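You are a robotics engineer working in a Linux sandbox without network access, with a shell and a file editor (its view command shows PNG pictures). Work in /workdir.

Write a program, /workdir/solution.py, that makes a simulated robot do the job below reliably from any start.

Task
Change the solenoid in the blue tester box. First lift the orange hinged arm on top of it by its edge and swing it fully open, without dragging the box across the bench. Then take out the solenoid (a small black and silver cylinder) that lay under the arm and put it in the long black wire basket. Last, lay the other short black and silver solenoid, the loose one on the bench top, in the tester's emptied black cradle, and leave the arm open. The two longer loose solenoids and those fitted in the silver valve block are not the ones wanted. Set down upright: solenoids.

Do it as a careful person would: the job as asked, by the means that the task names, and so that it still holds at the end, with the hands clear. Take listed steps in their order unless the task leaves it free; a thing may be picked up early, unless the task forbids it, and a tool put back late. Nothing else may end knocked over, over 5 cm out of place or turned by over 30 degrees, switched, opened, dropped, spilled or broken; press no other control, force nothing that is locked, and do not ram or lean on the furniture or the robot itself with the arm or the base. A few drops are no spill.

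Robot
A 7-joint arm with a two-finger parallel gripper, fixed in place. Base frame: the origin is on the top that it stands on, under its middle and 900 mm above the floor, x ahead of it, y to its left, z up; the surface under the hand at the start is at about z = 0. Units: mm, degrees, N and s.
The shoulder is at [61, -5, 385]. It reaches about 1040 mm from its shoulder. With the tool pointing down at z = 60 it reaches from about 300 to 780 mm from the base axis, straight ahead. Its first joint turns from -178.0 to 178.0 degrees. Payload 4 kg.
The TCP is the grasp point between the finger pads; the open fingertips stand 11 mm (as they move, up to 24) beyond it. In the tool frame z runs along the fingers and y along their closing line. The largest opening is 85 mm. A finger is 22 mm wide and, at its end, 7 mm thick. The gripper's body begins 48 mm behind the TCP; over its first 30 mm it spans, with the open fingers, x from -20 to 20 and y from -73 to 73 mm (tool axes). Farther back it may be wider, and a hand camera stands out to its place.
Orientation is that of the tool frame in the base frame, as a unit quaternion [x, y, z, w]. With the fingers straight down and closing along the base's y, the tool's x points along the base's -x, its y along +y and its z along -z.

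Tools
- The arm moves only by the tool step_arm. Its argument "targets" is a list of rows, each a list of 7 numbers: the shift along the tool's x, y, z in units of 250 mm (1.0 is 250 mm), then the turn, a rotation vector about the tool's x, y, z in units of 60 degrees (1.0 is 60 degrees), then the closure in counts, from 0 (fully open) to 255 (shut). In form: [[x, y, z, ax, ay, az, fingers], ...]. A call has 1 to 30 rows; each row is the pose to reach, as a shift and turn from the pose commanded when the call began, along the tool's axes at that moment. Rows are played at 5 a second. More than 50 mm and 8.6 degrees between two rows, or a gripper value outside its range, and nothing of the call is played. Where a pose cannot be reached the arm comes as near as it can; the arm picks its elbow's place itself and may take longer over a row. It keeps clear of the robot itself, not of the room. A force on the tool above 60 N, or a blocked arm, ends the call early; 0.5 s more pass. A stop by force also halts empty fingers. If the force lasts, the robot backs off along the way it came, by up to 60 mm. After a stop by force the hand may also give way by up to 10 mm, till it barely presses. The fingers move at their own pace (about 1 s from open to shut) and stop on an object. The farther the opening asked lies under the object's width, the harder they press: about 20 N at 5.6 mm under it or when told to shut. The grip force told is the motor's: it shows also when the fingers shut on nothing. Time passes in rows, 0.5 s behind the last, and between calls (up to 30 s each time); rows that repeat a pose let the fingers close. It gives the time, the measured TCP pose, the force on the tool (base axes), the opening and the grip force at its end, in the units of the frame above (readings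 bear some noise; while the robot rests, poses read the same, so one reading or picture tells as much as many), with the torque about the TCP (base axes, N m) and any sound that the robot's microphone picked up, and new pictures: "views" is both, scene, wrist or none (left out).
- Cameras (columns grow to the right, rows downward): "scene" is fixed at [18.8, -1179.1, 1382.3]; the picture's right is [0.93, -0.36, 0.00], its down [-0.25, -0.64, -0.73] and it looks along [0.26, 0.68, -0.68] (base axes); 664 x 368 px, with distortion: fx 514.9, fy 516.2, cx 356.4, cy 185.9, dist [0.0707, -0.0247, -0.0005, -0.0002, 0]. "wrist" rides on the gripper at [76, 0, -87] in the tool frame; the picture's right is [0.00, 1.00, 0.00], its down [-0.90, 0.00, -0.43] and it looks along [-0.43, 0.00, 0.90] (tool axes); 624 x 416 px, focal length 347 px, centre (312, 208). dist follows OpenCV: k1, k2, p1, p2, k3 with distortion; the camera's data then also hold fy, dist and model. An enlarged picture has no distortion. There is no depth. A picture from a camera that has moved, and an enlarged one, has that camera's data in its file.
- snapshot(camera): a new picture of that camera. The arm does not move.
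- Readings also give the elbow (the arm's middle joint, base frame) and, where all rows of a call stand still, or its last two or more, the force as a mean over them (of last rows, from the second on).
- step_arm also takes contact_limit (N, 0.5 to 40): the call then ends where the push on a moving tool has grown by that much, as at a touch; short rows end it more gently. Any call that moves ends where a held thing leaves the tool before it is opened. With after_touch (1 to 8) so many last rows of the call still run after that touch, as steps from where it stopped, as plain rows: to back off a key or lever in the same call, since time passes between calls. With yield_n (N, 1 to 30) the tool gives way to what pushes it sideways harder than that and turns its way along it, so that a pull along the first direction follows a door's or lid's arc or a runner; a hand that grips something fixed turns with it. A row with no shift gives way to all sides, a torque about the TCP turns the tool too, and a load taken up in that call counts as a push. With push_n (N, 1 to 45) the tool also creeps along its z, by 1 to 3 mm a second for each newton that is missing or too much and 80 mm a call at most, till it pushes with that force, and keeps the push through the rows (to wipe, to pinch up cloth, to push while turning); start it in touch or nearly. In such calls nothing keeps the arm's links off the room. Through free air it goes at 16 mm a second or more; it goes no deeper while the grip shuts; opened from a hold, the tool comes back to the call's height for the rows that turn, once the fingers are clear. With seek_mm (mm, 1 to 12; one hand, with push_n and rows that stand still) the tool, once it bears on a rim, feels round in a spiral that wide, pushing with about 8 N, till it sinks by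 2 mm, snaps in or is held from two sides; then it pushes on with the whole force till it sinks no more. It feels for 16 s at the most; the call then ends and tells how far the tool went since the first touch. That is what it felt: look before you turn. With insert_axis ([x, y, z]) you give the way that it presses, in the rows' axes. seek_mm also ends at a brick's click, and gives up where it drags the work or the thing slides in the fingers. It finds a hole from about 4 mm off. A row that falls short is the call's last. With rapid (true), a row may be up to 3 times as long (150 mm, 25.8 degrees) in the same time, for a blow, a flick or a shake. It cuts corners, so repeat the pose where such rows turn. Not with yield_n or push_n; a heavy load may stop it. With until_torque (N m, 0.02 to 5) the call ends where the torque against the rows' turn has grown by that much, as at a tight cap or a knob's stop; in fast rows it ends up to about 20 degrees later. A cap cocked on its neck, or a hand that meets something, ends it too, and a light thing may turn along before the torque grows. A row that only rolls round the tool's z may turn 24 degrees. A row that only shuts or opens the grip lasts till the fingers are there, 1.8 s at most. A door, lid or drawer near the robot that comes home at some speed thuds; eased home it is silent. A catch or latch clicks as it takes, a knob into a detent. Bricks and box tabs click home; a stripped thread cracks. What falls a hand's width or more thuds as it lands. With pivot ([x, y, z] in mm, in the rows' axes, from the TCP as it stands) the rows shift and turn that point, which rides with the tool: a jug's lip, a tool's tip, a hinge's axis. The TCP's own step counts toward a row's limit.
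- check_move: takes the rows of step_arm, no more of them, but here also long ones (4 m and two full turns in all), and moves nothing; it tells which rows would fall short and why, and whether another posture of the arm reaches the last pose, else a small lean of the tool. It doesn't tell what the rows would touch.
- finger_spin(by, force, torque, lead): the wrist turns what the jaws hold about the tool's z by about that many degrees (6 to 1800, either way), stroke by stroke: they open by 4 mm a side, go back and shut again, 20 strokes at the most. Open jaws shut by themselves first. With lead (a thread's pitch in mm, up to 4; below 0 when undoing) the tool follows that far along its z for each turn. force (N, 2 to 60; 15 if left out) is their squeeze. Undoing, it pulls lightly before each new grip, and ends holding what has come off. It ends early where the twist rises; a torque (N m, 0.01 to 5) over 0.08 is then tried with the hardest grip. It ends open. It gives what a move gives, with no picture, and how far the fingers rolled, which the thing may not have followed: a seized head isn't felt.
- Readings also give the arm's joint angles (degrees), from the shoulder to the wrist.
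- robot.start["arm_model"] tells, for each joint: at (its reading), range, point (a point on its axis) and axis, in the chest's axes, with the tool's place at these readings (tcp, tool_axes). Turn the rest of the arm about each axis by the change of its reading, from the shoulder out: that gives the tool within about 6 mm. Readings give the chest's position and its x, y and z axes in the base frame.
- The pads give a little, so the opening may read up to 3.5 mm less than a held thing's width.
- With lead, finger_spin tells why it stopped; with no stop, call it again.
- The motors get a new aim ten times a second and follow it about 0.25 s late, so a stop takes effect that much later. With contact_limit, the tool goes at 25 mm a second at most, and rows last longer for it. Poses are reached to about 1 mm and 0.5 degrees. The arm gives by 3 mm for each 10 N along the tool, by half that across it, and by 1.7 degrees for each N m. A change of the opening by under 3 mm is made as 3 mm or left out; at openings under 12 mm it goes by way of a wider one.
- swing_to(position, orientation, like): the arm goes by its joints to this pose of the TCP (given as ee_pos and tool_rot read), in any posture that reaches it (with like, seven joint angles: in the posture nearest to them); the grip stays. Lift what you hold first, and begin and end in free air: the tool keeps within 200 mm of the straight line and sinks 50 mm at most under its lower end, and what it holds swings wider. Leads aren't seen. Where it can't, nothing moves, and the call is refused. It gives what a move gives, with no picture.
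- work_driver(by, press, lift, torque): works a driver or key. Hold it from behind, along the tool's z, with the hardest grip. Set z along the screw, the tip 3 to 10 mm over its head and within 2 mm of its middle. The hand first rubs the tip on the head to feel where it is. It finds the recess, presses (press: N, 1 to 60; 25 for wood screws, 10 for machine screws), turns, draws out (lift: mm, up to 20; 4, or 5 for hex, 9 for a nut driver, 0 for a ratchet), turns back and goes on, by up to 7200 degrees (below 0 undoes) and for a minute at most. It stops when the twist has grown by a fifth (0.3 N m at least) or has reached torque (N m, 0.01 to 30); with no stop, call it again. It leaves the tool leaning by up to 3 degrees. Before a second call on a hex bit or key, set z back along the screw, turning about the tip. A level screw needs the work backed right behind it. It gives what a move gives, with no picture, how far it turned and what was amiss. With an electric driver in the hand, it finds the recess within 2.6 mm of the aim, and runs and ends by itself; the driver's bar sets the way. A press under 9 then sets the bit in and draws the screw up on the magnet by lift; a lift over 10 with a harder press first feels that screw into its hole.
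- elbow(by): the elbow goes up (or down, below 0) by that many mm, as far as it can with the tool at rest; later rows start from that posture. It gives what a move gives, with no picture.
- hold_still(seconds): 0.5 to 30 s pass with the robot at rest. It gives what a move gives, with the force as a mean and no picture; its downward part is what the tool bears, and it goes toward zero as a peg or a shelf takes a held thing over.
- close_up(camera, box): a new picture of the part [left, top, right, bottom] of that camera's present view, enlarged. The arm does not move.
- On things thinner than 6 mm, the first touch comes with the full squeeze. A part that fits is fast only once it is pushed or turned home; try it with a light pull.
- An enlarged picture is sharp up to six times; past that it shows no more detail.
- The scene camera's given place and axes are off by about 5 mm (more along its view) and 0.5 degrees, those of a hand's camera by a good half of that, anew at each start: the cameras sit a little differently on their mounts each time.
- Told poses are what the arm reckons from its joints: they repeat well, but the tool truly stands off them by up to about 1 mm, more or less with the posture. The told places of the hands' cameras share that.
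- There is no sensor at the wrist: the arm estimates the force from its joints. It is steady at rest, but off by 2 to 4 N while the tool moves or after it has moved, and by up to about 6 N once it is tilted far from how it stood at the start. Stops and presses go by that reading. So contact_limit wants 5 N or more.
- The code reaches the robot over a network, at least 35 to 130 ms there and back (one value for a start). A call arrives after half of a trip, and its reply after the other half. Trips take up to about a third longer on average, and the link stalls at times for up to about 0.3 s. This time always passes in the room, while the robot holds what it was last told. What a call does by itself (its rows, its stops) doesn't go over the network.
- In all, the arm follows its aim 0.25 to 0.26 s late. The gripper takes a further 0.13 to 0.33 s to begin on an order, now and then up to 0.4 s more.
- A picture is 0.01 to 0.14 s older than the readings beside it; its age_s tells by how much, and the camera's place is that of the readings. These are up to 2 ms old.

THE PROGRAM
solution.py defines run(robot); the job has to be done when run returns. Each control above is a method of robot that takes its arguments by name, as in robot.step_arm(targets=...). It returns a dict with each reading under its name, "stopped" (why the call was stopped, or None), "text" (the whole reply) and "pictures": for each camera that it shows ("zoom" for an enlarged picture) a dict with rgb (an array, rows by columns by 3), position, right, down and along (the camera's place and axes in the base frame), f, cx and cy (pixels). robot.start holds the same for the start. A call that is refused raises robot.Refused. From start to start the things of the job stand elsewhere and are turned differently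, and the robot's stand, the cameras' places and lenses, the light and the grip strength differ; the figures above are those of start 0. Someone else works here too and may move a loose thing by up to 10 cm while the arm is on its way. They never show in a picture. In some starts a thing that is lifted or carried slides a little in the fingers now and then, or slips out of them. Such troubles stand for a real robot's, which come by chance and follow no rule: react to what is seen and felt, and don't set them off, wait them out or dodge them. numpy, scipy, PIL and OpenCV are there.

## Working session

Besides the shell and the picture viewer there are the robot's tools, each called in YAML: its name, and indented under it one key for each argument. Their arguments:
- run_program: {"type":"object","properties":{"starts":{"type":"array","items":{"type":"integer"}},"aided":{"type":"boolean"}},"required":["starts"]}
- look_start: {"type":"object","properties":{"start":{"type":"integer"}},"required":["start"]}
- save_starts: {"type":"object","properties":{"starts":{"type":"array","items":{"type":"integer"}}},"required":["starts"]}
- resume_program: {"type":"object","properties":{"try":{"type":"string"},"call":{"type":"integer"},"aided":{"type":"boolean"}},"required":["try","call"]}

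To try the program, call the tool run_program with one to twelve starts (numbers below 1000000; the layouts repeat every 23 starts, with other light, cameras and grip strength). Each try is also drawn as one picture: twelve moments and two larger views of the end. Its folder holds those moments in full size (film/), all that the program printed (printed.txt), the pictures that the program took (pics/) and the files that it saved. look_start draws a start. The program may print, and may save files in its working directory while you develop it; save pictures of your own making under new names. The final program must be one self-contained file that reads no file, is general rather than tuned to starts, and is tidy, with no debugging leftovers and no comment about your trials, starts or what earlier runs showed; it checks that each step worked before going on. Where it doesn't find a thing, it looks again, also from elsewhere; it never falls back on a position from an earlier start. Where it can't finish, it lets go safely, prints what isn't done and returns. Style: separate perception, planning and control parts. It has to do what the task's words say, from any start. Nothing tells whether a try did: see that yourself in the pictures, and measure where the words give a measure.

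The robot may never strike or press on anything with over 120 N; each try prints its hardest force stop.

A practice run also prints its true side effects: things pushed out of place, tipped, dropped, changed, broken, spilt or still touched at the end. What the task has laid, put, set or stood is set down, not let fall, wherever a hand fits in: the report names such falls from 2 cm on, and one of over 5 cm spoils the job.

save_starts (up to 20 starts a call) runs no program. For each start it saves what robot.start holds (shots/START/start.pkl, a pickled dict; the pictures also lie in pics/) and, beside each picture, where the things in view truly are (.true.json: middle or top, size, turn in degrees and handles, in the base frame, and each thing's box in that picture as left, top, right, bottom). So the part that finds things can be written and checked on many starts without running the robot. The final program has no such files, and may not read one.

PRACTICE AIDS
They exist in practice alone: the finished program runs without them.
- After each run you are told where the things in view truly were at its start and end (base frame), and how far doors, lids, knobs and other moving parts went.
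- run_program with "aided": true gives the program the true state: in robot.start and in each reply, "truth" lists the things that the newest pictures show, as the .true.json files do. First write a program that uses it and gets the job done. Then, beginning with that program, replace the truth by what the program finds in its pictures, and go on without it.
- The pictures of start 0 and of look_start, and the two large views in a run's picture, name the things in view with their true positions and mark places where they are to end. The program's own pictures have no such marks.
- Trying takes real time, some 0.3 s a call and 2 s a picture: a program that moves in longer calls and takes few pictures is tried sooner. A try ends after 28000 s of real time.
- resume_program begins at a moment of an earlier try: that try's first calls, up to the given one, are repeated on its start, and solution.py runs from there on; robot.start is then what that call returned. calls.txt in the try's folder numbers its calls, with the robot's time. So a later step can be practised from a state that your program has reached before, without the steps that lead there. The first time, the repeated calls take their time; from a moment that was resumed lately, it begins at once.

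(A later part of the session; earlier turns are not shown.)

save_starts:
  starts: [1040,1041,1042,1043,1044,1045,1046,1047,1048,1049,1050,1051,1052,1053,1054,1055,1056,1057,1058,1059]

```text
shots/1040: start.pkl, pics/000_scene.true.json, pics/000_wrist.true.json
shots/1041: start.pkl, pics/000_scene.true.json, pics/000_wrist.true.json
shots/1042: start.pkl, pics/000_scene.true.json, pics/000_wrist.true.json
shots/1043: start.pkl, pics/000_scene.true.json, pics/000_wrist.true.json
shots/1044: start.pkl, pics/000_scene.true.json, pics/000_wrist.true.json
shots/1045: start.pkl, pics/000_scene.true.json, pics/000_wrist.true.json
shots/1046: start.pkl, pics/000_scene.true.json, pics/000_wrist.true.json
shots/1047: start.pkl, pics/000_scene.true.json, pics/000_wrist.true.json
shots/1048: start.pkl, pics/000_scene.true.json, pics/000_wrist.true.json
shots/1049: start.pkl, pics/000_scene.true.json, pics/000_wrist.true.json
shots/1050: start.pkl, pics/000_scene.true.json, pics/000_wrist.true.json
shots/1051: start.pkl, pics/000_scene.true.json, pics/000_wrist.true.json
shots/1052: start.pkl, pics/000_scene.true.json, pics/000_wrist.true.json
shots/1053: start.pkl, pics/000_scene.true.json, pics/000_wrist.true.json
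shots/1054: start.pkl, pics/000_scene.true.json, pics/000_wrist.true.json
shots/1055: start.pkl, pics/000_scene.true.json, pics/000_wrist.true.json
shots/1056: start.pkl, pics/000_scene.true.json, pics/000_wrist.true.json
shots/1057: start.pkl, pics/000_scene.true.json, pics/000_wrist.true.json
shots/1058: start.pkl, pics/000_scene.true.json, pics/000_wrist.true.json
shots/1059: start.pkl, pics/000_scene.true.json, pics/000_wrist.true.json
```

save_starts:
  starts: [1060,1061,1062,1063,1064,1065,1066,1067,1068,1069,1070,1071,1072,1073,1074,1075,1076,1077,1078,1079]

```text
shots/1060: start.pkl, pics/000_scene.true.json, pics/000_wrist.true.json
shots/1061: start.pkl, pics/000_scene.true.json, pics/000_wrist.true.json
shots/1062: start.pkl, pics/000_scene.true.json, pics/000_wrist.true.json
shots/1063: start.pkl, pics/000_scene.true.json, pics/000_wrist.true.json
shots/1064: start.pkl, pics/000_scene.true.json, pics/000_wrist.true.json
shots/1065: start.pkl, pics/000_scene.true.json, pics/000_wrist.true.json
shots/1066: start.pkl, pics/000_scene.true.json, pics/000_wrist.true.json
shots/1067: start.pkl, pics/000_scene.true.json, pics/000_wrist.true.json
shots/1068: start.pkl, pics/000_scene.true.json, pics/000_wrist.true.json
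shots/1069: start.pkl, pics/000_scene.true.json, pics/000_wrist.true.json
shots/1070: start.pkl, pics/000_scene.true.json, pics/000_wrist.true.json
shots/1071: start.pkl, pics/000_scene.true.json, pics/000_wrist.true.json
shots/1072: start.pkl, pics/000_scene.true.json, pics/000_wrist.true.json
shots/1073: start.pkl, pics/000_scene.true.json, pics/000_wrist.true.json
shots/1074: start.pkl, pics/000_scene.true.json, pics/000_wrist.true.json
shots/1075: start.pkl, pics/000_scene.true.json, pics/000_wrist.true.json
shots/1076: start.pkl, pics/000_scene.true.json, pics/000_wrist.true.json
shots/1077: start.pkl, pics/000_scene.true.json, pics/000_wrist.true.json
shots/1078: start.pkl, pics/000_scene.true.json, pics/000_wrist.true.json
shots/1079: start.pkl, pics/000_scene.true.json, pics/000_wrist.true.json
```

save_starts:
  starts: [1080,1081,1082,1083,1084,1085,1086,1087,1088,1089,1090,1091,1092,1093,1094,1095,1096,1097,1098,1099]

```text
shots/1080: start.pkl, pics/000_scene.true.json, pics/000_wrist.true.json
shots/1081: start.pkl, pics/000_scene.true.json, pics/000_wrist.true.json
shots/1082: start.pkl, pics/000_scene.true.json, pics/000_wrist.true.json
shots/1083: start.pkl, pics/000_scene.true.json, pics/000_wrist.true.json
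shots/1084: start.pkl, pics/000_scene.true.json, pics/000_wrist.true.json
shots/1085: start.pkl, pics/000_scene.true.json, pics/000_wrist.true.json
shots/1086: start.pkl, pics/000_scene.true.json, pics/000_wrist.true.json
shots/1087: start.pkl, pics/000_scene.true.json, pics/000_wrist.true.json
shots/1088: start.pkl, pics/000_scene.true.json, pics/000_wrist.true.json
shots/1089: start.pkl, pics/000_scene.true.json, pics/000_wrist.true.json
shots/1090: start.pkl, pics/000_scene.true.json, pics/000_wrist.true.json
shots/1091: start.pkl, pics/000_scene.true.json, pics/000_wrist.true.json
shots/1092: start.pkl, pics/000_scene.true.json, pics/000_wrist.true.json
shots/1093: start.pkl, pics/000_scene.true.json, pics/000_wrist.true.json
shots/1094: start.pkl, pics/000_scene.true.json, pics/000_wrist.true.json
shots/1095: start.pkl, pics/000_scene.true.json, pics/000_wrist.true.json
shots/1096: start.pkl, pics/000_scene.true.json, pics/000_wrist.true.json
shots/1097: start.pkl, pics/000_scene.true.json, pics/000_wrist.true.json
shots/1098: start.pkl, pics/000_scene.true.json, pics/000_wrist.true.json
shots/1099: start.pkl, pics/000_scene.true.json, pics/000_wrist.true.json
```

save_starts:
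  starts: [1100,1101,1102,1103,1104,1105,1106,1107,1108,1109,1110,1111,1112,1113,1114,1115,1116,1117,1118,1119]

```text
shots/1100: start.pkl, pics/000_scene.true.json, pics/000_wrist.true.json
shots/1101: start.pkl, pics/000_scene.true.json, pics/000_wrist.true.json
shots/1102: start.pkl, pics/000_scene.true.json, pics/000_wrist.true.json
shots/1103: start.pkl, pics/000_scene.true.json, pics/000_wrist.true.json
shots/1104: start.pkl, pics/000_scene.true.json, pics/000_wrist.true.json
shots/1105: start.pkl, pics/000_scene.true.json, pics/000_wrist.true.json
shots/1106: start.pkl, pics/000_scene.true.json, pics/000_wrist.true.json
shots/1107: start.pkl, pics/000_scene.true.json, pics/000_wrist.true.json
shots/1108: start.pkl, pics/000_scene.true.json, pics/000_wrist.true.json
shots/1109: start.pkl, pics/000_scene.true.json, pics/000_wrist.true.json
shots/1110: start.pkl, pics/000_scene.true.json, pics/000_wrist.true.json
shots/1111: start.pkl, pics/000_scene.true.json, pics/000_wrist.true.json
shots/1112: start.pkl, pics/000_scene.true.json, pics/000_wrist.true.json
shots/1113: start.pkl, pics/000_scene.true.json, pics/000_wrist.true.json
shots/1114: start.pkl, pics/000_scene.true.json, pics/000_wrist.true.json
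shots/1115: start.pkl, pics/000_scene.true.json, pics/000_wrist.true.json
shots/1116: start.pkl, pics/000_scene.true.json, pics/000_wrist.true.json
shots/1117: start.pkl, pics/000_scene.true.json, pics/000_wrist.true.json
shots/1118: start.pkl, pics/000_scene.true.json, pics/000_wrist.true.json
shots/1119: start.pkl, pics/000_scene.true.json, pics/000_wrist.true.json
```

save_starts:
  starts: [1120,1121,1122,1123,1124,1125,1126,1127,1128,1129,1130,1131,1132,1133,1134,1135,1136,1137,1138,1139]

```text
shots/1120: start.pkl, pics/000_scene.true.json, pics/000_wrist.true.json
shots/1121: start.pkl, pics/000_scene.true.json, pics/000_wrist.true.json
shots/1122: start.pkl, pics/000_scene.true.json, pics/000_wrist.true.json
shots/1123: start.pkl, pics/000_scene.true.json, pics/000_wrist.true.json
shots/1124: start.pkl, pics/000_scene.true.json, pics/000_wrist.true.json
shots/1125: start.pkl, pics/000_scene.true.json, pics/000_wrist.true.json
shots/1126: start.pkl, pics/000_scene.true.json, pics/000_wrist.true.json
shots/1127: start.pkl, pics/000_scene.true.json, pics/000_wrist.true.json
shots/1128: start.pkl, pics/000_scene.true.json, pics/000_wrist.true.json
shots/1129: start.pkl, pics/000_scene.true.json, pics/000_wrist.true.json
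shots/1130: start.pkl, pics/000_scene.true.json, pics/000_wrist.true.json
shots/1131: start.pkl, pics/000_scene.true.json, pics/000_wrist.true.json
shots/1132: start.pkl, pics/000_scene.true.json, pics/000_wrist.true.json
shots/1133: start.pkl, pics/000_scene.true.json, pics/000_wrist.true.json
shots/1134: start.pkl, pics/000_scene.true.json, pics/000_wrist.true.json
shots/1135: start.pkl, pics/000_scene.true.json, pics/000_wrist.true.json
shots/1136: start.pkl, pics/000_scene.true.json, pics/000_wrist.true.json
shots/1137: start.pkl, pics/000_scene.true.json, pics/000_wrist.true.json
shots/1138: start.pkl, pics/000_scene.true.json, pics/000_wrist.true.json
shots/1139: start.pkl, pics/000_scene.true.json, pics/000_wrist.true.json
```

```bash
cd /workdir/dev; ls; wc -l p*.py; cat t61.py; cat t62.py
```

```text
area.py
bak
bench.py
bshow.py
build.py
calls.py
cres.pkl
data.pkl
dbg.py
ds.py
dump.py
e1.py
e2.py
e3.py
e4.py
e5.py
e6.py
e7.py
e8.py
e9.py
ed.py
fuzz.py
kin0.py
labels.pkl
lg.py
lib0.py
m2.py
mkbench.py
mkdata.py
mont.py
near.py
o1.py
o1.txt
o2.txt
old_p4_sol.py
p0_head.py
p1_view.py
p2_tester.py
p3_basket.py
p4_sol.bak
p4_sol.py
p5_plan.py
p6_control.py
p7_job.py
res.py
roll30.py
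s.sh
t1.py
t10.py
t11.py
t12.py
t13.py
t14.py
t15.py
t2.py
t20.py
t21.py
t22.py
t23.py
t24.py
t25.py
t26.py
t27.py
t28.py
t29.py
t3.py
t30.py
t31.py
t32.py
t33.py
t34.py
t35.py
t36.py
t37.py
t38.py
t39.py
t4.py
t40.py
t41.py
t42.py
t43.py
t44.py
t45.py
t46.py
t47.py
t48.py
t49.py
t5.py
t50.py
t51.py
t52.py
t53.py
t54.py
t6.py
t60.py
t61.py
t62.py
t63.py
t64.py
t65.py
t7.py
t8.py
t9.py
util.py
x_collect.py
x_deep.py
x_drop.py
   225 p0_head.py
   136 p1_view.py
   168 p2_tester.py
    98 p3_basket.py
   308 p4_sol.py
   534 p5_plan.py
   199 p6_control.py
   461 p7_job.py
  2129 total
from lg import *
import os
def starts():
    for f in sorted(glob.glob('/workdir/shots/*/start.pkl'),key=lambda f:int(f.split('/')[-2])):
        d=pickle.load(open(f,'rb')); yield int(f.split('/')[-2]),{c:d['pictures'][c]['rgb'] for c in ('scene','wrist')}
    for d in sorted(glob.glob('/workdir/runs/0[1-9]*')):
        s=int(d.split('start')[1])
        if s>=40 and os.path.exists(d+'/log.pkl'):
            l=pickle.load(open(d+'/log.pkl','rb'))[0]
            if l.get('name')=='start' and len(l['pics'])==2: yield s,{c:cv2.imdecode(l['pics'][c]['rgb'],1) for c in ('scene','wrist')}
if __name__=='__main__':
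    S=dict(starts()); pickle.dump(S,open('/tmp/starts.pkl','wb'))
    rows=[]
    for s,P in S.items():
        r=[s]
        for c in ('scene','wrist'):
            x=P[c].astype(float).reshape(-1,3); m=x.mean(1); k=(m>40)&(m<200)
            r+=[np.median(np.log(x[k,0]+1)-np.log(x[k,1]+1)),np.median(np.log(x[k,2]+1)-np.log(x[k,1]+1)),np.median(m)]
        rows.append(r)
    rows=np.array(rows); np.set_printoptions(precision=2)
    print(len(rows)); print(np.percentile(rows[:,1:],[0,5,25,50,75,95,100],axis=0))
    o=np.argsort(rows[:,4]-rows[:,5]); print(rows[o[:5]]); print(rows[o[-8:]])
from lg import *
import multiprocessing as mp, re, os
def one(run):
    out=[]
    for wb in (False,True):
        L=Log(run); L.WB=wb
        tr=re.search(r'\d+',run.split('start')[1]); s=int(tr.group())%23
        T={t['name']:t for t in json.load(open(f'/workdir/shots/{s}/pics/000_scene.true.json'))['things']}['solenoid tester']
        true=Pose.flat(*T['centre'][:2],T['yaw'])
        n0=L.find('tester [')[-1][0]; ns=[n for n,c in L.calls.items() if n<=n0 and c['name']=='close_up'][-3:]
        sc=find_tester(L.view(1)); err0=L.err; L.err=np.zeros(6)
        nw=[n for n,c in L.calls.items() if n<=n0 and c['name']=='snapshot' and c['kw']['camera']=='wrist'][-1]
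        ro=find_tester(L.view(nw))
        te,err,mis=calibrate_on_tester([L.view(n).picture for n in ns],ro or sc or true); L.err=err
        arms=[arm_angle(L.view(n),te)[1] for n,m in L.find('arm ')][:6]
        vals=[]
        import lg; lg.DEBUG=lambda *a: vals.append(a[-1])
        for n,m in L.find('refit')[:5]: refit_tester(L.view(n),te)
        out.append((np.linalg.norm(sc.p-true.p) if sc else 99,np.linalg.norm(ro.p-true.p) if ro else 99,np.linalg.norm(te.p-true.p),mis,min(arms),min(vals or [9]),np.mean(vals or [0.7])))
    return out
if __name__=='__main__':
    runs=[os.path.basename(d) for p in ('019','022','023','027','030') for d in sorted(glob.glob(f'/workdir/runs/{p}_*'))]
    with mp.Pool(2) as P: R=np.array(P.map(one,runs))
    np.set_printoptions(precision=2)
    for k in (0,1): print(np.percentile(R[:,k],[0,5,50,95,100],axis=0))
    for r,x in zip(runs,R):
        if (x[:,:2]>50).any() or x[:,2].max()>2.2 or x[:,4].min()<0.8 or x[:,5].min()<0.35: print(r,x[0],x[1])
```

```bash
cd /workdir/dev; cat p0_head.py p1_view.py
```

```text
"""Change the solenoid in the blue tester box.

The file has five parts: geometry and part shapes, perception, planning, control, and the job.
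Units are mm, degrees and N, in the robot's base frame unless a name says otherwise.
"""
import contextlib
import functools
import itertools
from dataclasses import dataclass, replace

import cv2
import numpy as np
from scipy.optimize import least_squares
from scipy.spatial.transform import Rotation

# ======================================================================================
# Geometry and part shapes
# ======================================================================================

X, Y, UP = np.eye(3)


def unit(vector):
    vector = np.asarray(vector, float)
    return vector / max(np.linalg.norm(vector), 1e-9)


def heading(degrees):
    return np.stack([np.cos(np.radians(degrees)), np.sin(np.radians(degrees)), np.zeros_like(degrees)], -1)


def azimuth(vector):
    return np.degrees(np.arctan2(vector[1], vector[0]))


def wrap(degrees, period=360.0):
    return (degrees + period / 2) % period - period / 2


def turn(axis, degrees):
    return Rotation.from_rotvec(unit(axis) * degrees, degrees=True).as_matrix()


def pointing_down(yaw):
    """Tool orientation with the fingers straight down and the tool's x along this heading."""
    return np.column_stack([heading(yaw), heading(yaw - 90), -UP])


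def angle_between(first, second):
    return np.degrees(Rotation.from_matrix(first.T @ second).magnitude())


def lattice(*axes):
    return np.stack(np.meshgrid(*axes, indexing="ij"), -1).reshape(-1, len(axes)).astype(float)


def disc(centre, radius, step):
    """Points that fill a level disc, from its middle outwards."""
    span = np.arange(-(radius // step), radius // step + 1) * step
    offsets = lattice(span, span, [0])
    distances = np.linalg.norm(offsets, axis=1)
    return centre + offsets[np.argsort(distances, kind="stable")[:(distances <= radius).sum()]]


def corners(box):
    """Of a box given as [low corner, high corner]."""
    return lattice(*np.transpose(box))


def mirrored(*boxes):
    """The boxes and their mirror images in y."""
    return np.vstack([boxes, np.sort(np.multiply(boxes, [1, -1, 1]), axis=1)])


@dataclass(frozen=True)
class Pose:
    """A frame: its origin p and its axes as the columns of R."""
    p: np.ndarray
    R: np.ndarray

    @staticmethod
    def flat(x, y, yaw, z=0.0):
        return Pose(np.array([x, y, z], float), turn(UP, yaw))

    @property
    def yaw(self):
        return azimuth(self.R[:, 0])

    def to_world(self, points):
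        return np.asarray(points, float) @ self.R.T + self.p

    def to_local(self, points):
        return (np.asarray(points, float) - self.p) @ self.R

    def __mul__(self, other):
        return Pose(self.to_world(other.p), self.R @ other.R)

    def inverse(self):
        return Pose(-self.p @ self.R, self.R.T)

    def moved(self, shift):
        return Pose(self.p + shift, self.R)

    def at_height(self, z):
        return Pose(np.array([self.p[0], self.p[1], z]), self.R)

    def turned(self, axis, degrees):
        """Turned about one of its own axes."""
        return Pose(self.p, self.R @ turn(axis, degrees))


WORLD = Pose.flat(0, 0, 0)


def is_near(first, second, mm, degrees):
    return np.linalg.norm(first.p - second.p) < mm and angle_between(first.R, second.R) < degrees


class Tester:
    """Origin on the bench under the cradle's middle, x along the hinge, y towards the hinge."""
    HALF_LENGTH, HALF_DEPTH, TOP = 110.0, 80.0, 75.0
    BASE_HALF_LENGTH, BASE_HALF_DEPTH, CRADLE_FLOOR = 55.0, 35.0, 79.0
    RAIL_HALF_LENGTH = 50.0
    HINGE = np.array([0.0, 65.0, 113.0])
    ARM_HALF_WIDTH, ARM_LENGTH, ARM_HALF_THICKNESS, ARM_BEVEL, ARM_OPEN = 45.0, 81.0, 3.0, 0.6, 106.0
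    KEEP_OUT = (((-1, 112), (-84, 83), 76), ((-1, 56), (-36, 36), 80),     # (|x|, y, top): the box, the cradle's base,
                ((-1, 51), (-21, -15), 87.5), ((-1, 51), (15, 21), 87.5),  # its rails,
                ((44, 58), (45, 83), 122),                                 # the hinge's brackets,
                ((78, 92), (13, 40), 108), ((58, 88), (40, 68), 116))      # the test leads

    @classmethod
    def arm_points(cls, points, angle):
        """Points of the arm (across, out from the hinge, above its mid-plane) at an opening angle."""
        return (np.asarray(points, float) * [1, -1, 1]) @ turn([-1, 0, 0], angle).T + cls.HINGE


class Basket:
    """Origin on the bench under its middle, x along it. Sizes are to the middle of its frame wires."""
    HALF_LENGTH, HALF_WIDTH, RIM, FLOOR_RING, WIRE = 180.5, 48.5, 139.0, 3.0, 2.5
    FLOOR = 4.5


@dataclass(frozen=True)
class Solenoid:
    """Origin on the axis under the connector block, x towards the nozzle's tip, z towards the block.

    It is upright when it lies with the block on top."""
    name: str
    back: float
    tip: float
    necks: tuple  # (from, to, radius) of the nozzle's narrow stretches
    RADIUS, FRONT, DISC_RADIUS, NOZZLE_RADIUS, BLOCK_LENGTH = 12.0, 6.6, 10.4, 5.2, 10.0
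    BLOCK = np.array([(-5.0, -7.3, 9.2), (5.0, 7.3, 16.6)])
    GOLD_BARS = mirrored([(-4.8, 2.6, 16.6), (3.0, 5.6, 19.0)])
    COPPER_TABS = mirrored([(-5.9, 7.8, 7.9), (-4.1, 9.0, 13.9)])

    @property
    def length(self):
        return self.tip - self.back

    @property
    def middle(self):
        return np.array([(self.tip + self.back) / 2, 0.0, 0.0])

    def depth_below_origin(self, axes):
        """How far its lowest point lies under its origin, for each orientation."""
        up = axes[..., 2, :]
        rims = [radius * np.sqrt(np.maximum(1 - up[..., 0] ** 2, 0)) - x * up[..., 0]
                for x, radius in ((self.back, self.RADIUS), (self.FRONT - 1, self.RADIUS), (self.tip, self.NOZZLE_RADIUS))]
        connector = np.vstack([corners(box) for box in (self.BLOCK, *self.GOLD_BARS)])
        return np.maximum.reduce(rims + [(-up @ connector.T).max(-1)])


OLD = Solenoid("old solenoid", -28.6, 22.7, ((12.0, 18.0, 3.2),))
NEW = Solenoid("new solenoid", -30.3, 24.2, ((9.5, 12.7, 3.6), (18.5, 21.7, 3.6)))


def roll_of(pose):
    """How far a lying solenoid is rolled about its axis from upright."""
    return np.degrees(np.arctan2(pose.R[2, 1], pose.R[2, 2]))


def pitch_of(pose):
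    """How far its nozzle points down."""
    return np.degrees(np.arcsin(np.clip(-pose.R[2, 0], -1, 1)))


def tilt_of(pose):
    return np.degrees(np.arccos(np.clip(pose.R[2, 2], -1, 1)))


def stands_on_end(pose):
    return pitch_of(pose) < -65


class Hand:
    """The gripper and its camera in the tool frame."""
    WIDEST = 85.0
    FIELD_OF_VIEW = (0.85, 0.56)  # tangents of the half angles

    @staticmethod
    def fingertip(opening):
        """How far beyond the TCP the fingers end; they swing on links, so this grows as they shut."""
        return np.sqrt(57.15 ** 2 - (opening / 2 - 5.5) ** 2) - 32.6

    @staticmethod
    def counts(opening):
        return int(np.clip(round((85.3 - opening) / 0.335), 0, 255))

    @classmethod
    def fingers(cls, opening):
        """Boxes round the moving parts: (n, [low corner, high corner], 3)."""
        gap, tip = opening / 2, cls.fingertip(opening)
        return mirrored([(-11, gap, tip - 38), (11, gap + 7, tip)], [(-11, gap, tip - 45), (11, gap + 13, tip - 6)],
                        [(-14, gap, -35), (14, gap + 27, tip - 33)], [(-20, 0, -82), (20, 63 + 0.12 * opening, -35)])

    @classmethod
    def boxes(cls, opening):
        palm, plug = [(-15, -42, -102), (15, 42, -50)], [(-54, -14, -121), (-31, 14, -84)]
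        camera = [[(66, -13, -115), (98, 13, -84)], [(38, -5, -127), (72, 5, -111)], [(55, -5, -127), (72, 5, -104)]]
        wrist = [[(34, -46, -163), (78, 46, -139)], [(-46, -46, -260), (46, 46, -190)]]
        barrel = [[(-x, -y, -190), (x, y, -102)] for x, y in ((38, 13), (34, 24), (26, 33), (15, 38))]
        return np.vstack([cls.fingers(opening), [palm, plug, *camera, *wrist, *barrel]])


# ======================================================================================
# Perception
# ======================================================================================

FIT_ERRORS = (ArithmeticError, LookupError, ValueError, cv2.error)  # from a picture that shows nothing to fit to


class WhiteBalance:
    """Takes out a camera's colour cast, judged from a wide picture that shows mostly the grey bench and wall."""
    LAMPLIT_GREY = np.array([1.06, 1.0, 0.9])

    def __init__(self, picture):
        colours = picture["rgb"].reshape(-1, 3) + 1.0
        darker, lighter = np.percentile(colours[:, 1], (15, 85))
        colours = colours[(colours[:, 1] >= darker) & (colours[:, 1] <= lighter)]
        self.gains = self.LAMPLIT_GREY / np.median(colours / colours[:, 1:2], 0)

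    def __call__(self, picture):
        glare = (picture["rgb"].min(2, keepdims=True) / 255) ** 8  # which stays white
        rgb = picture["rgb"] * (self.gains + (1 - self.gains) * glare)
        return {**picture, "rgb": np.minimum(np.round(rgb), 255).astype(np.uint8)}


class View:
    """A picture with its camera. `error` corrects the told camera pose (shift, rotation vector)."""

    def __init__(self, picture, error=np.zeros(6), hand=None):
        self.picture, self.hand = picture, hand
        self.rgb = picture["rgb"]
        told = np.column_stack([picture["right"], picture["down"], picture["along"]])
        self.camera = (Pose(np.array(picture["position"], float), told)
                       * Pose(error[:3], Rotation.from_rotvec(error[3:], degrees=True).as_matrix()))
        self.focal = np.array([picture["f"], picture.get("fy", picture["f"])])
        self.centre = np.array([picture["cx"], picture["cy"]]) - 0.5
        self.distortion = np.array(picture.get("dist", np.zeros(5)), float)
        self.size = np.array(self.rgb.shape[1::-1])

    def project(self, points):
        local = self.camera.to_local(points)
        xy = np.clip(local[..., :2] / np.maximum(local[..., 2:], 1.0), -1.3, 1.3)
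        if self.distortion.any():
            k1, k2, p1, p2, k3 = self.distortion
            x, y = xy[..., 0], xy[..., 1]
            r2 = x * x + y * y
            gain = 1 + r2 * (k1 + r2 * (k2 + r2 * k3))
            xy = np.stack([x * gain + 2 * p1 * x * y + p2 * (r2 + 2 * x * x),
                           y * gain + p1 * (r2 + 2 * y * y) + 2 * p2 * x * y], -1)
        return xy * self.focal + self.centre

    def on_level(self, pixel, z):
        """Where the ray through a pixel meets the level plane at height z."""
        xy = ((np.asarray(pixel, float) - self.centre) / self.focal).reshape(1, 1, 2)
        ray = self.camera.R @ np.append(cv2.undistortPoints(xy, np.eye(3), self.distortion).ravel(), 1.0)
        return self.camera.p + ray * (z - self.camera.p[2]) / min(ray[2], -1e-3)

    def pixels_per_mm(self, point):
        return self.focal[0] / max(self.camera.to_local(point)[2], 1.0)

    def free_mask(self):
        """1 where the picture shows the room, 0 where the robot's own hand may be in the way."""
        mask = np.ones(self.rgb.shape[:2], np.uint8)
        for corners in self.hand or ():
            if self.camera.to_local(corners)[:, 2].min() > 10:
                cv2.fillConvexPoly(mask, cv2.convexHull(self.project(corners).astype(np.int32)), 0)
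        return mask.astype(np.float32)

    def brightness(self):
        """Log brightness, so that differences are contrasts; NaN where the hand is in the way."""
        return np.where(self.free_mask() > 0, np.log(self.rgb.astype(np.float32).mean(2) + 12), np.float32("nan"))


def sample(image, pixels, outside=0.0):
    """Interpolated image values at pixel positions of any shape."""
    flat = np.asarray(pixels, np.float32).reshape(-1, 2)
    count = len(flat)
    padded = np.zeros((-(-count // 1024) * 1024, 2), np.float32)
    padded[:count] = flat
    values = cv2.remap(image, padded.reshape(-1, 1024, 2), None, cv2.INTER_LINEAR,
                       borderMode=cv2.BORDER_CONSTANT, borderValue=(outside,) * 4)
    return values.reshape((-1,) + image.shape[2:])[:count].reshape(np.shape(pixels)[:-1] + image.shape[2:])


def blur(image, sigma):
    return cv2.GaussianBlur(image, (0, 0), max(sigma, 0.3))


def ramp(value, low, high):
    return np.clip((value - low) / (high - low), 0, 1).astype(np.float32)


def place_flat(points, poses):
    """Model points (n, 3) carried to each of the level poses (m, [x, y, yaw]): (m, n, 3)."""
    cos, sin = np.cos(np.radians(poses[:, 2:3])), np.sin(np.radians(poses[:, 2:3]))
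    x, y, z = points.T
    return np.stack([poses[:, :1] + cos * x - sin * y, poses[:, 1:2] + sin * x + cos * y,
                     np.broadcast_to(z, (len(poses), len(z)))], -1)


def climb(score, start, steps, rounds):
    """Pattern search for the highest score; `score` takes a batch of parameter rows."""
    best, steps = np.array(start, float), np.array(steps, float)
    moves = lattice(*[(0, -1, 1) if step else (0,) for step in steps])
    for _ in range(rounds):
        for _ in range(8):
            scores = score(best + moves * steps)
            choice = int(np.argmax(scores))
            if choice == 0:
                break
            best = best + moves[choice] * steps
        steps = steps / 2
    return best, float(scores.max())


def evolve(score, start, spread, rounds, count=60):
    """Cross-entropy search for the highest score, for many coupled parameters; `score` takes a batch of rows."""
    random = np.random.default_rng(0)
    best = mean = np.array(start, float)
    covariance = np.diag(np.square(spread))
    for _ in range(rounds):
        rows = np.vstack([best, random.multivariate_normal(mean, covariance, count)])
        scores = score(rows)
        elite = rows[np.argsort(-scores)[:count // 6]]
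        covariance = 0.45 * covariance + 0.4 * (elite - mean).T @ (elite - mean) / len(elite)
        best, mean = elite[0], elite.mean(0)
    return best, float(scores.max())


def distinct_peaks(rows, scores, spacing, count):
    """The best-scoring parameter rows, no two of them within `spacing` in every parameter."""
    peaks, scores = [], np.array(scores, float)
    while len(peaks) < count and np.isfinite(scores).any():
        peaks.append(rows[np.argmax(scores)])
        scores[(np.abs(rows - peaks[-1]) < spacing).all(1)] = -np.inf
    return peaks
```

```bash
cd /workdir/dev; cat p2_tester.py p3_basket.py
```

```text
# ---- the tester -----------------------------------------------------------------------

def orange_map(view):
    red, green, blue = blur(view.rgb.astype(np.float32), 0.7).transpose(2, 0, 1)
    return (ramp((red - blue) / (red + blue + 20), 0.16, 0.26) * ramp((red - green) / (red + green + 20), 0.07, 0.12)
            * ramp((green - blue) / (red + 20), 0.04, 0.10))


def blue_map(view):
    red, _, blue = blur(view.rgb.astype(np.float32), 1.0).transpose(2, 0, 1)
    return ramp((blue - red) / (blue + red + 20), 0.06, 0.14)


def rectangle_outline(half_x, half_y, z, step):
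    along_x = np.linspace(-half_x, half_x, int(2 * half_x / step) + 1)
    along_y = np.linspace(-half_y, half_y, int(2 * half_y / step) + 1)
    return np.vstack([lattice(along_x, (-half_y, half_y), [z]), lattice((-half_x, half_x), along_y, [z])])


def find_tester(view):
    """Rough pose of the tester, as a shut orange plate on a blue box; None if it is not seen."""
    orange, blue = orange_map(view), blue_map(view)
    painted = np.maximum(orange, blue)
    plate = Tester.arm_points(lattice(np.linspace(-40, 40, 7), np.linspace(8, 73, 6), [3]), 0)
    rim = rectangle_outline(Tester.HALF_LENGTH - 7, Tester.HALF_DEPTH - 7, Tester.TOP, 12)
    beyond = [rectangle_outline(Tester.HALF_LENGTH + 10, Tester.HALF_DEPTH + 10, z, 12) for z in (0, Tester.TOP)]

    def score(poses):
        seen = lambda image, points: sample(image, view.project(place_flat(points, poses)))
        spill = np.minimum(seen(blue, beyond[0]), seen(blue, beyond[1])).mean(1)
        return (seen(orange, plate).mean(1) + seen(painted, rim).mean(1) + seen(blue, rim).mean(1)) / 3 - spill

    best, best_score = None, 0.62
    count, _, stats, middles = cv2.connectedComponentsWithStats((orange > 0.5).astype(np.uint8))
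    for index in range(1, count):
        middle = view.on_level(middles[index], Tester.HINGE[2])
        if not 1200 < stats[index, cv2.CC_STAT_AREA] / view.pixels_per_mm(middle) ** 2 < 14000:
            continue
        guesses = np.array([[*(middle - plate[:, 1].mean() * heading(yaw + 90))[:2], yaw] for yaw in range(0, 360, 5)])
        found, value = climb(score, guesses[np.argmax(score(guesses))], (4, 4, 3), 3)
        if value > best_score:
            best, best_score = Pose.flat(*found), value
    return best


def arm_edges(view, tester, angle):
    """The side and free edges of the orange arm that form its outline in a view: (start, end) pairs."""
    eye = tester.to_local(view.camera.p)
    half, length, thick = np.array([Tester.ARM_HALF_WIDTH, Tester.ARM_LENGTH, Tester.ARM_HALF_THICKNESS]) - Tester.ARM_BEVEL
    edges = []
    for start, end, outward in (((-half, 14), (-half, length - 4), (-1, 0)), ((half, 14), (half, length - 4), (1, 0)),
                                ((-half + 4, length), (-16, length), (0, 1)), ((16, length), (half - 4, length), (0, 1))):
        origin, tip = Tester.arm_points([(*start, 0), (*np.add(start, outward), 0)], angle)
        level = -thick if (eye - origin) @ (tip - origin) > 0 else thick
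        edges.append(Tester.arm_points([(*start, level), (*end, level)], angle))
    return edges


def trace_arm(view, tester, reach):
    """Pixels on the outline of the shut arm, sought within `reach` mm of where it is expected."""
    red, _, blue = blur(view.rgb.astype(np.float32), 0.8).transpose(2, 0, 1)
    warmth, orange = red - blue, orange_map(view)
    middle = view.project(tester.to_world(Tester.arm_points([0, Tester.ARM_LENGTH / 2, 0], 0)))
    scale = view.pixels_per_mm(tester.to_world(Tester.HINGE))
    offsets = np.arange(-reach * scale, reach * scale, 0.25)
    traced = []
    for edge in arm_edges(view, tester, 0):
        ends = view.project(tester.to_world(edge))
        normal = unit([ends[1, 1] - ends[0, 1], ends[0, 0] - ends[1, 0]])
        normal *= np.sign(normal @ (ends[0] - middle))
        pixels = []
        for foot in np.linspace(*ends, 14):
            line = foot + offsets[:, None] * normal
            inside = np.flatnonzero(sample(orange, line) > 0.5)
            if not len(inside) or not 16 <= inside[-1] < len(offsets) - 16:
                continue
            near = slice(inside[-1] - 16, inside[-1] + 17)
            profile = sample(warmth, line[near], np.nan)
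            if np.isfinite(profile).all():
                pixels.append(line[near][np.flatnonzero(profile >= (profile[:6].mean() + profile[-6:].mean()) / 2)[-1]])
        if len(pixels) >= 5:
            traced.append((edge, np.array(pixels)))
    return traced


def calibrate_on_tester(pictures, tester):
    """The tester's exact pose and the hand camera's mounting error, from views of the shut arm.

    Returns (pose, error, mean misfit in mm)."""
    state = np.array([*tester.p[:2], tester.yaw, 0, 0, 0, 0, 0, 0])
    expected_error = np.array([3, 3, 5, 0.35, 0.35, 0.35])
    misfit = np.inf
    for reach in (12, 5, 3):
        traces = [trace_arm(View(picture, state[3:]), Pose.flat(*state[:3]), reach) for picture in pictures]
        if sum(len(trace) >= 3 for trace in traces) < 2:
            return tester, np.zeros(6), np.inf

        def residuals(change):
            values, gaps = state + change, []
            pose = Pose.flat(*values[:3])
            for picture, trace in zip(pictures, traces):
                view = View(picture, values[3:])
                for edge, pixels in trace:
                    start, end = view.project(pose.to_world(edge))
                    gaps.append((pixels - start) @ unit([end[1] - start[1], start[0] - end[0]])
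                                / view.pixels_per_mm(pose.to_world(edge[0])))
            return np.concatenate(gaps + [values[3:] / expected_error * 0.8])

        fit = least_squares(residuals, np.zeros(9), loss="soft_l1", f_scale=0.4)
        state, misfit = state + fit.x, float(np.abs(fit.fun[:-6]).mean())
    return Pose.flat(*state[:3]), state[3:], misfit


def arm_angle(view, tester):
    """The arm's opening angle that best explains the orange in a view, and how well (0 to 1)."""
    free = view.free_mask() > 0
    slab = lambda margin, angle: view.project(tester.to_world(Tester.arm_points(lattice(
        (-Tester.ARM_HALF_WIDTH - margin, Tester.ARM_HALF_WIDTH + margin), (3, Tester.ARM_LENGTH + margin), (-3, 3)), angle)))

    def filled(pixels):
        mask = np.zeros(free.shape, np.uint8)
        cv2.fillConvexPoly(mask, cv2.convexHull(np.round(pixels).astype(np.int32)), 1)
        return (mask > 0) & free

    swept = filled(np.vstack([slab(10, angle) for angle in range(-10, 120, 10)]))
    count, labels, stats, _ = cv2.connectedComponentsWithStats(((orange_map(view) > 0.5) & swept).astype(np.uint8))
    if count < 2:
        return 0.0, 0.0
    areas = stats[1:, cv2.CC_STAT_AREA]
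    patches = np.isin(labels, 1 + np.flatnonzero(areas > 0.04 * areas.max()))
    whole = filled(np.argwhere(patches)[:, ::-1])  # glare and the contact strips leave holes in the orange
    angles = np.arange(-9.0, Tester.ARM_OPEN + 4)
    overlaps = [max((mask & orange).sum() / (mask | orange).sum() for orange in (patches, whole))
                for mask in (filled(slab(0, angle)) for angle in angles)]
    return float(angles[np.argmax(overlaps)]), float(max(overlaps))


def refit_tester(view, tester, half_hidden=False):
    """The tester's pose from the outline of the cradle's black base on the blue top; None if that is not near.

    The given pose, which is more exact, stands unless the tester has been shifted."""
    red, _, blue = view.rgb.astype(np.float32).transpose(2, 0, 1)
    painted = blue_map(view) > 0.5
    if not painted.any():
        return None
    tint = np.clip((blue - red) / np.median((blue - red)[painted]), 0, 1.2)
    tint = np.where((view.free_mask() > 0) & (orange_map(view) < 0.5), tint, np.float32("nan"))
    scale = view.pixels_per_mm(tester.to_world(UP * Tester.CRADLE_FLOOR))
    half_x, half_y = Tester.BASE_HALF_LENGTH, Tester.BASE_HALF_DEPTH
    sides = [(lattice([sign * half_x], np.linspace(-30, 30, 16), [0]), sign * X) for sign in (-1, 1)]
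    sides += [(lattice(np.linspace(-48, 48, 16), [sign * half_y], [0]), sign * Y) for sign in (-1, 1)]
    eye = tester.to_local(view.camera.p)
    edge = np.vstack([points + UP * (Tester.TOP if (eye - points[0]) @ outward > 0 else Tester.CRADLE_FLOOR)
                      for points, outward in sides])
    outward = np.repeat([outward for _, outward in sides], 16, 0)
    rows = lattice(range(-110, 111, 5), range(-110, 111, 5), range(-30, 31, 6)) + [*tester.p[:2], tester.yaw]
    for gap in (6, 3, 1.5):
        image = blur(tint, 0.3 * gap * scale)
        seen = lambda points, poses: sample(image, view.project(place_flat(points, poses)), np.nan)
        score = lambda poses: np.nan_to_num(seen(edge + gap * outward, poses) - seen(edge - gap * outward, poses)).mean(1)
        row, value = climb(score, rows[np.argmax(score(rows))], np.full(3, 0.4 * gap), 2)
        rows = row[None]
    DEBUG('refit', tester.to_local(Pose.flat(*row).p)[:2], row[2] - tester.yaw, value)
    if value < (0.22 if half_hidden else 0.4):
        return None
    return tester if is_near(Pose.flat(*row), tester, 2, 1.5) else Pose.flat(*row)


# ---- the basket -----------------------------------------------------------------------

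def basket_frame(count):
    """The twelve frame wires: points along each (12, count, 3) and its two faces' normals (12, 2, 3)."""
    half = np.array([Basket.HALF_LENGTH, Basket.HALF_WIDTH, (Basket.RIM - Basket.FLOOR_RING) / 2])
    middle = UP * (Basket.RIM + Basket.FLOOR_RING) / 2
    wires, normals = [], []
    for along, (first, second) in enumerate(((1, 2), (0, 2), (0, 1))):
        for one, other in itertools.product((-1, 1), repeat=2):
            pair = np.array([np.eye(3)[first] * one, np.eye(3)[second] * other])
            steps = np.linspace(-0.85, 0.85, count)[:, None] * np.eye(3)[along]
            wires.append(middle + half * (pair.sum(0) + steps))
            normals.append(pair)
    return np.array(wires), np.array(normals)


def on_outline(view, wires, normals, poses):
    """For each level pose, which of the wires lie on the basket's outline: (m, 12)."""
    to_eye = view.camera.p - place_flat(wires.mean(1), poses)
    facing = [(place_flat(normals[:, k], poses * [0, 0, 1]) * to_eye).sum(-1) > 0 for k in (0, 1)]
    return facing[0] != facing[1]


def mesh_map(view):
    """Near 1 where the picture is filled with fine pattern, 0 where it is plain, NaN behind the hand."""
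    light = np.log(view.rgb.astype(np.float32).mean(2) + 25)
    grain = blur(np.abs(blur(light, 0.5) - blur(light, 1.6)), 1.0)
    grain = cv2.medianBlur(np.clip(grain * 2500, 1, 255).astype(np.uint8), 11).astype(np.float32)
    mesh = ramp(np.log(grain / np.percentile(grain, 35)), 0.5, 1.5) * (1 - blue_map(view))
    return np.where(view.free_mask() > 0, mesh, np.float32("nan"))


def guess_baskets(view, near):
    """Rough poses of dark, finely patterned boxes of the basket's size in the arm's reach; best and nearest first."""
    places = lattice(np.arange(-1200, 1201, 25), np.arange(-1200, 1201, 25), [Basket.RIM / 2])
    mesh = mesh_map(view)
    distance = np.hypot(places[:, 0], places[:, 1])
    places = places[(distance > 400) & (distance < 1150) & (sample(blur(np.nan_to_num(mesh), 5), view.project(places)) > 0.3)]
    if not len(places):
        return []
    light = blur(view.brightness(), 3 * np.median([view.pixels_per_mm(place) for place in places]))
    wires, normals = basket_frame(6)
    inner, outer = (wires + gap * normals.sum(1)[:, None] for gap in (-10, 14))
    volume = lattice(np.linspace(-160, 160, 8), (-25, 25), (25, 70, 115))

    def score(poses):
        seen = lambda image, points: sample(image, view.project(place_flat(points.reshape(-1, 3), poses)),
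                                            np.nan).reshape((len(poses),) + points.shape[:-1])
        darker = np.clip(seen(light, outer) - seen(light, inner), -0.4, 0.4)
        per_wire = np.nan_to_num(seen(mesh, inner) - seen(mesh, outer) + darker, nan=0.2).mean(2)
        share = on_outline(view, wires, normals, poses) * np.repeat([2.0, 1.0, 1.0], 4)
        return (per_wire * share).sum(1) / share.sum(1) + np.nan_to_num(seen(mesh, volume), nan=0.5).mean(1)

    grid = [np.column_stack([places[:, :2], np.full(len(places), yaw)]) for yaw in range(0, 180, 9)]
    peaks = distinct_peaks(np.vstack(grid), np.concatenate([score(poses) for poses in grid]), (60, 60, 20), 8)
    rows, scores = map(np.array, zip(*(climb(score, peak, (10, 10, 4), 3) for peak in peaks)))
    merits = np.where(scores > 1.0, scores - np.linalg.norm(rows[:, :2] - near[:2], axis=1) / 1500, -np.inf)
    return [Pose.flat(*row) for row in distinct_peaks(rows, merits, (150, 150, 180), 2)]


def frame_wires(view, light, pose, half_gap, half_length, reach):
    """Shift along the pose's y, and strength, of the best fit of the four frame wires that run along its x."""
    shifts = np.arange(-reach - 8, reach + 8.1, 0.5)
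    energy = np.zeros(len(shifts))
    for (z, weight), side in itertools.product(((Basket.RIM, 1.0), (Basket.FLOOR_RING, 0.7)), (-1, 1)):
        points = lattice(side * half_gap + shifts, np.linspace(-half_length, half_length, 120), [z])[:, [1, 0, 2]]
        steps = np.gradient(sample(light, view.project(pose.to_world(points)), np.nan).reshape(len(shifts), 3, 40), axis=0)
        energy += weight * np.sqrt(np.abs(np.nansum(steps, 2) / np.isfinite(steps).sum(2).clip(20))).mean(1)
    strength = np.convolve(energy, np.where(np.abs(np.arange(-8, 8.1, 0.5)) <= 3, 1 / 13, -0.5 / 20), "valid")
    return shifts[16 + np.argmax(strength)], strength.max()


def fit_basket(view, guess):
    """The basket's exact pose from its frame wires, seen from above; None if they are not there."""
    light, pose = view.brightness(), guess
    for yaws, reach in ((np.arange(-8, 8.1, 0.8), 25), (np.arange(-0.8, 0.9, 0.2), 4)):
        turned = [Pose.flat(*pose.p[:2], pose.yaw + yaw) for yaw in yaws]
        fits = [frame_wires(view, light, each, Basket.HALF_WIDTH, 160, reach) for each in turned]
        pose, (across, sides) = max(zip(turned, fits), key=lambda pair: pair[1][1])
        pose = pose.moved(pose.R[:, 1] * across)
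        along, ends = frame_wires(view, light, pose.turned(UP, -90), Basket.HALF_LENGTH, 36, 90)
        pose = pose.moved(pose.R[:, 0] * along)
    DEBUG('basket fit', pose.p, pose.yaw, sides, ends)
    return pose if sides > 0.7 and ends > 0.3 else None


def refit_basket(view, basket, hand):
    """The basket's pose, corrected from a close view of the frame round the hand; None if the frame is not there."""
    light, beside_hand = view.brightness(), basket.moved(basket.R[:, 0] * basket.to_local(hand)[0])
    across, sides = frame_wires(view, light, beside_hand, Basket.HALF_WIDTH, 80, 7)
    along, ends = frame_wires(view, light, basket.turned(UP, -90), Basket.HALF_LENGTH, 36, 100)
    DEBUG('rim', across, sides, along, ends)
    ends_seen = ends > 0.4
    if sides < (0.33 if ends_seen and abs(along) < 6 else 0.45) or abs(across) > 6.5:
        return None
    return basket.moved(basket.R @ [along if ends_seen else 0, across, 0])
```

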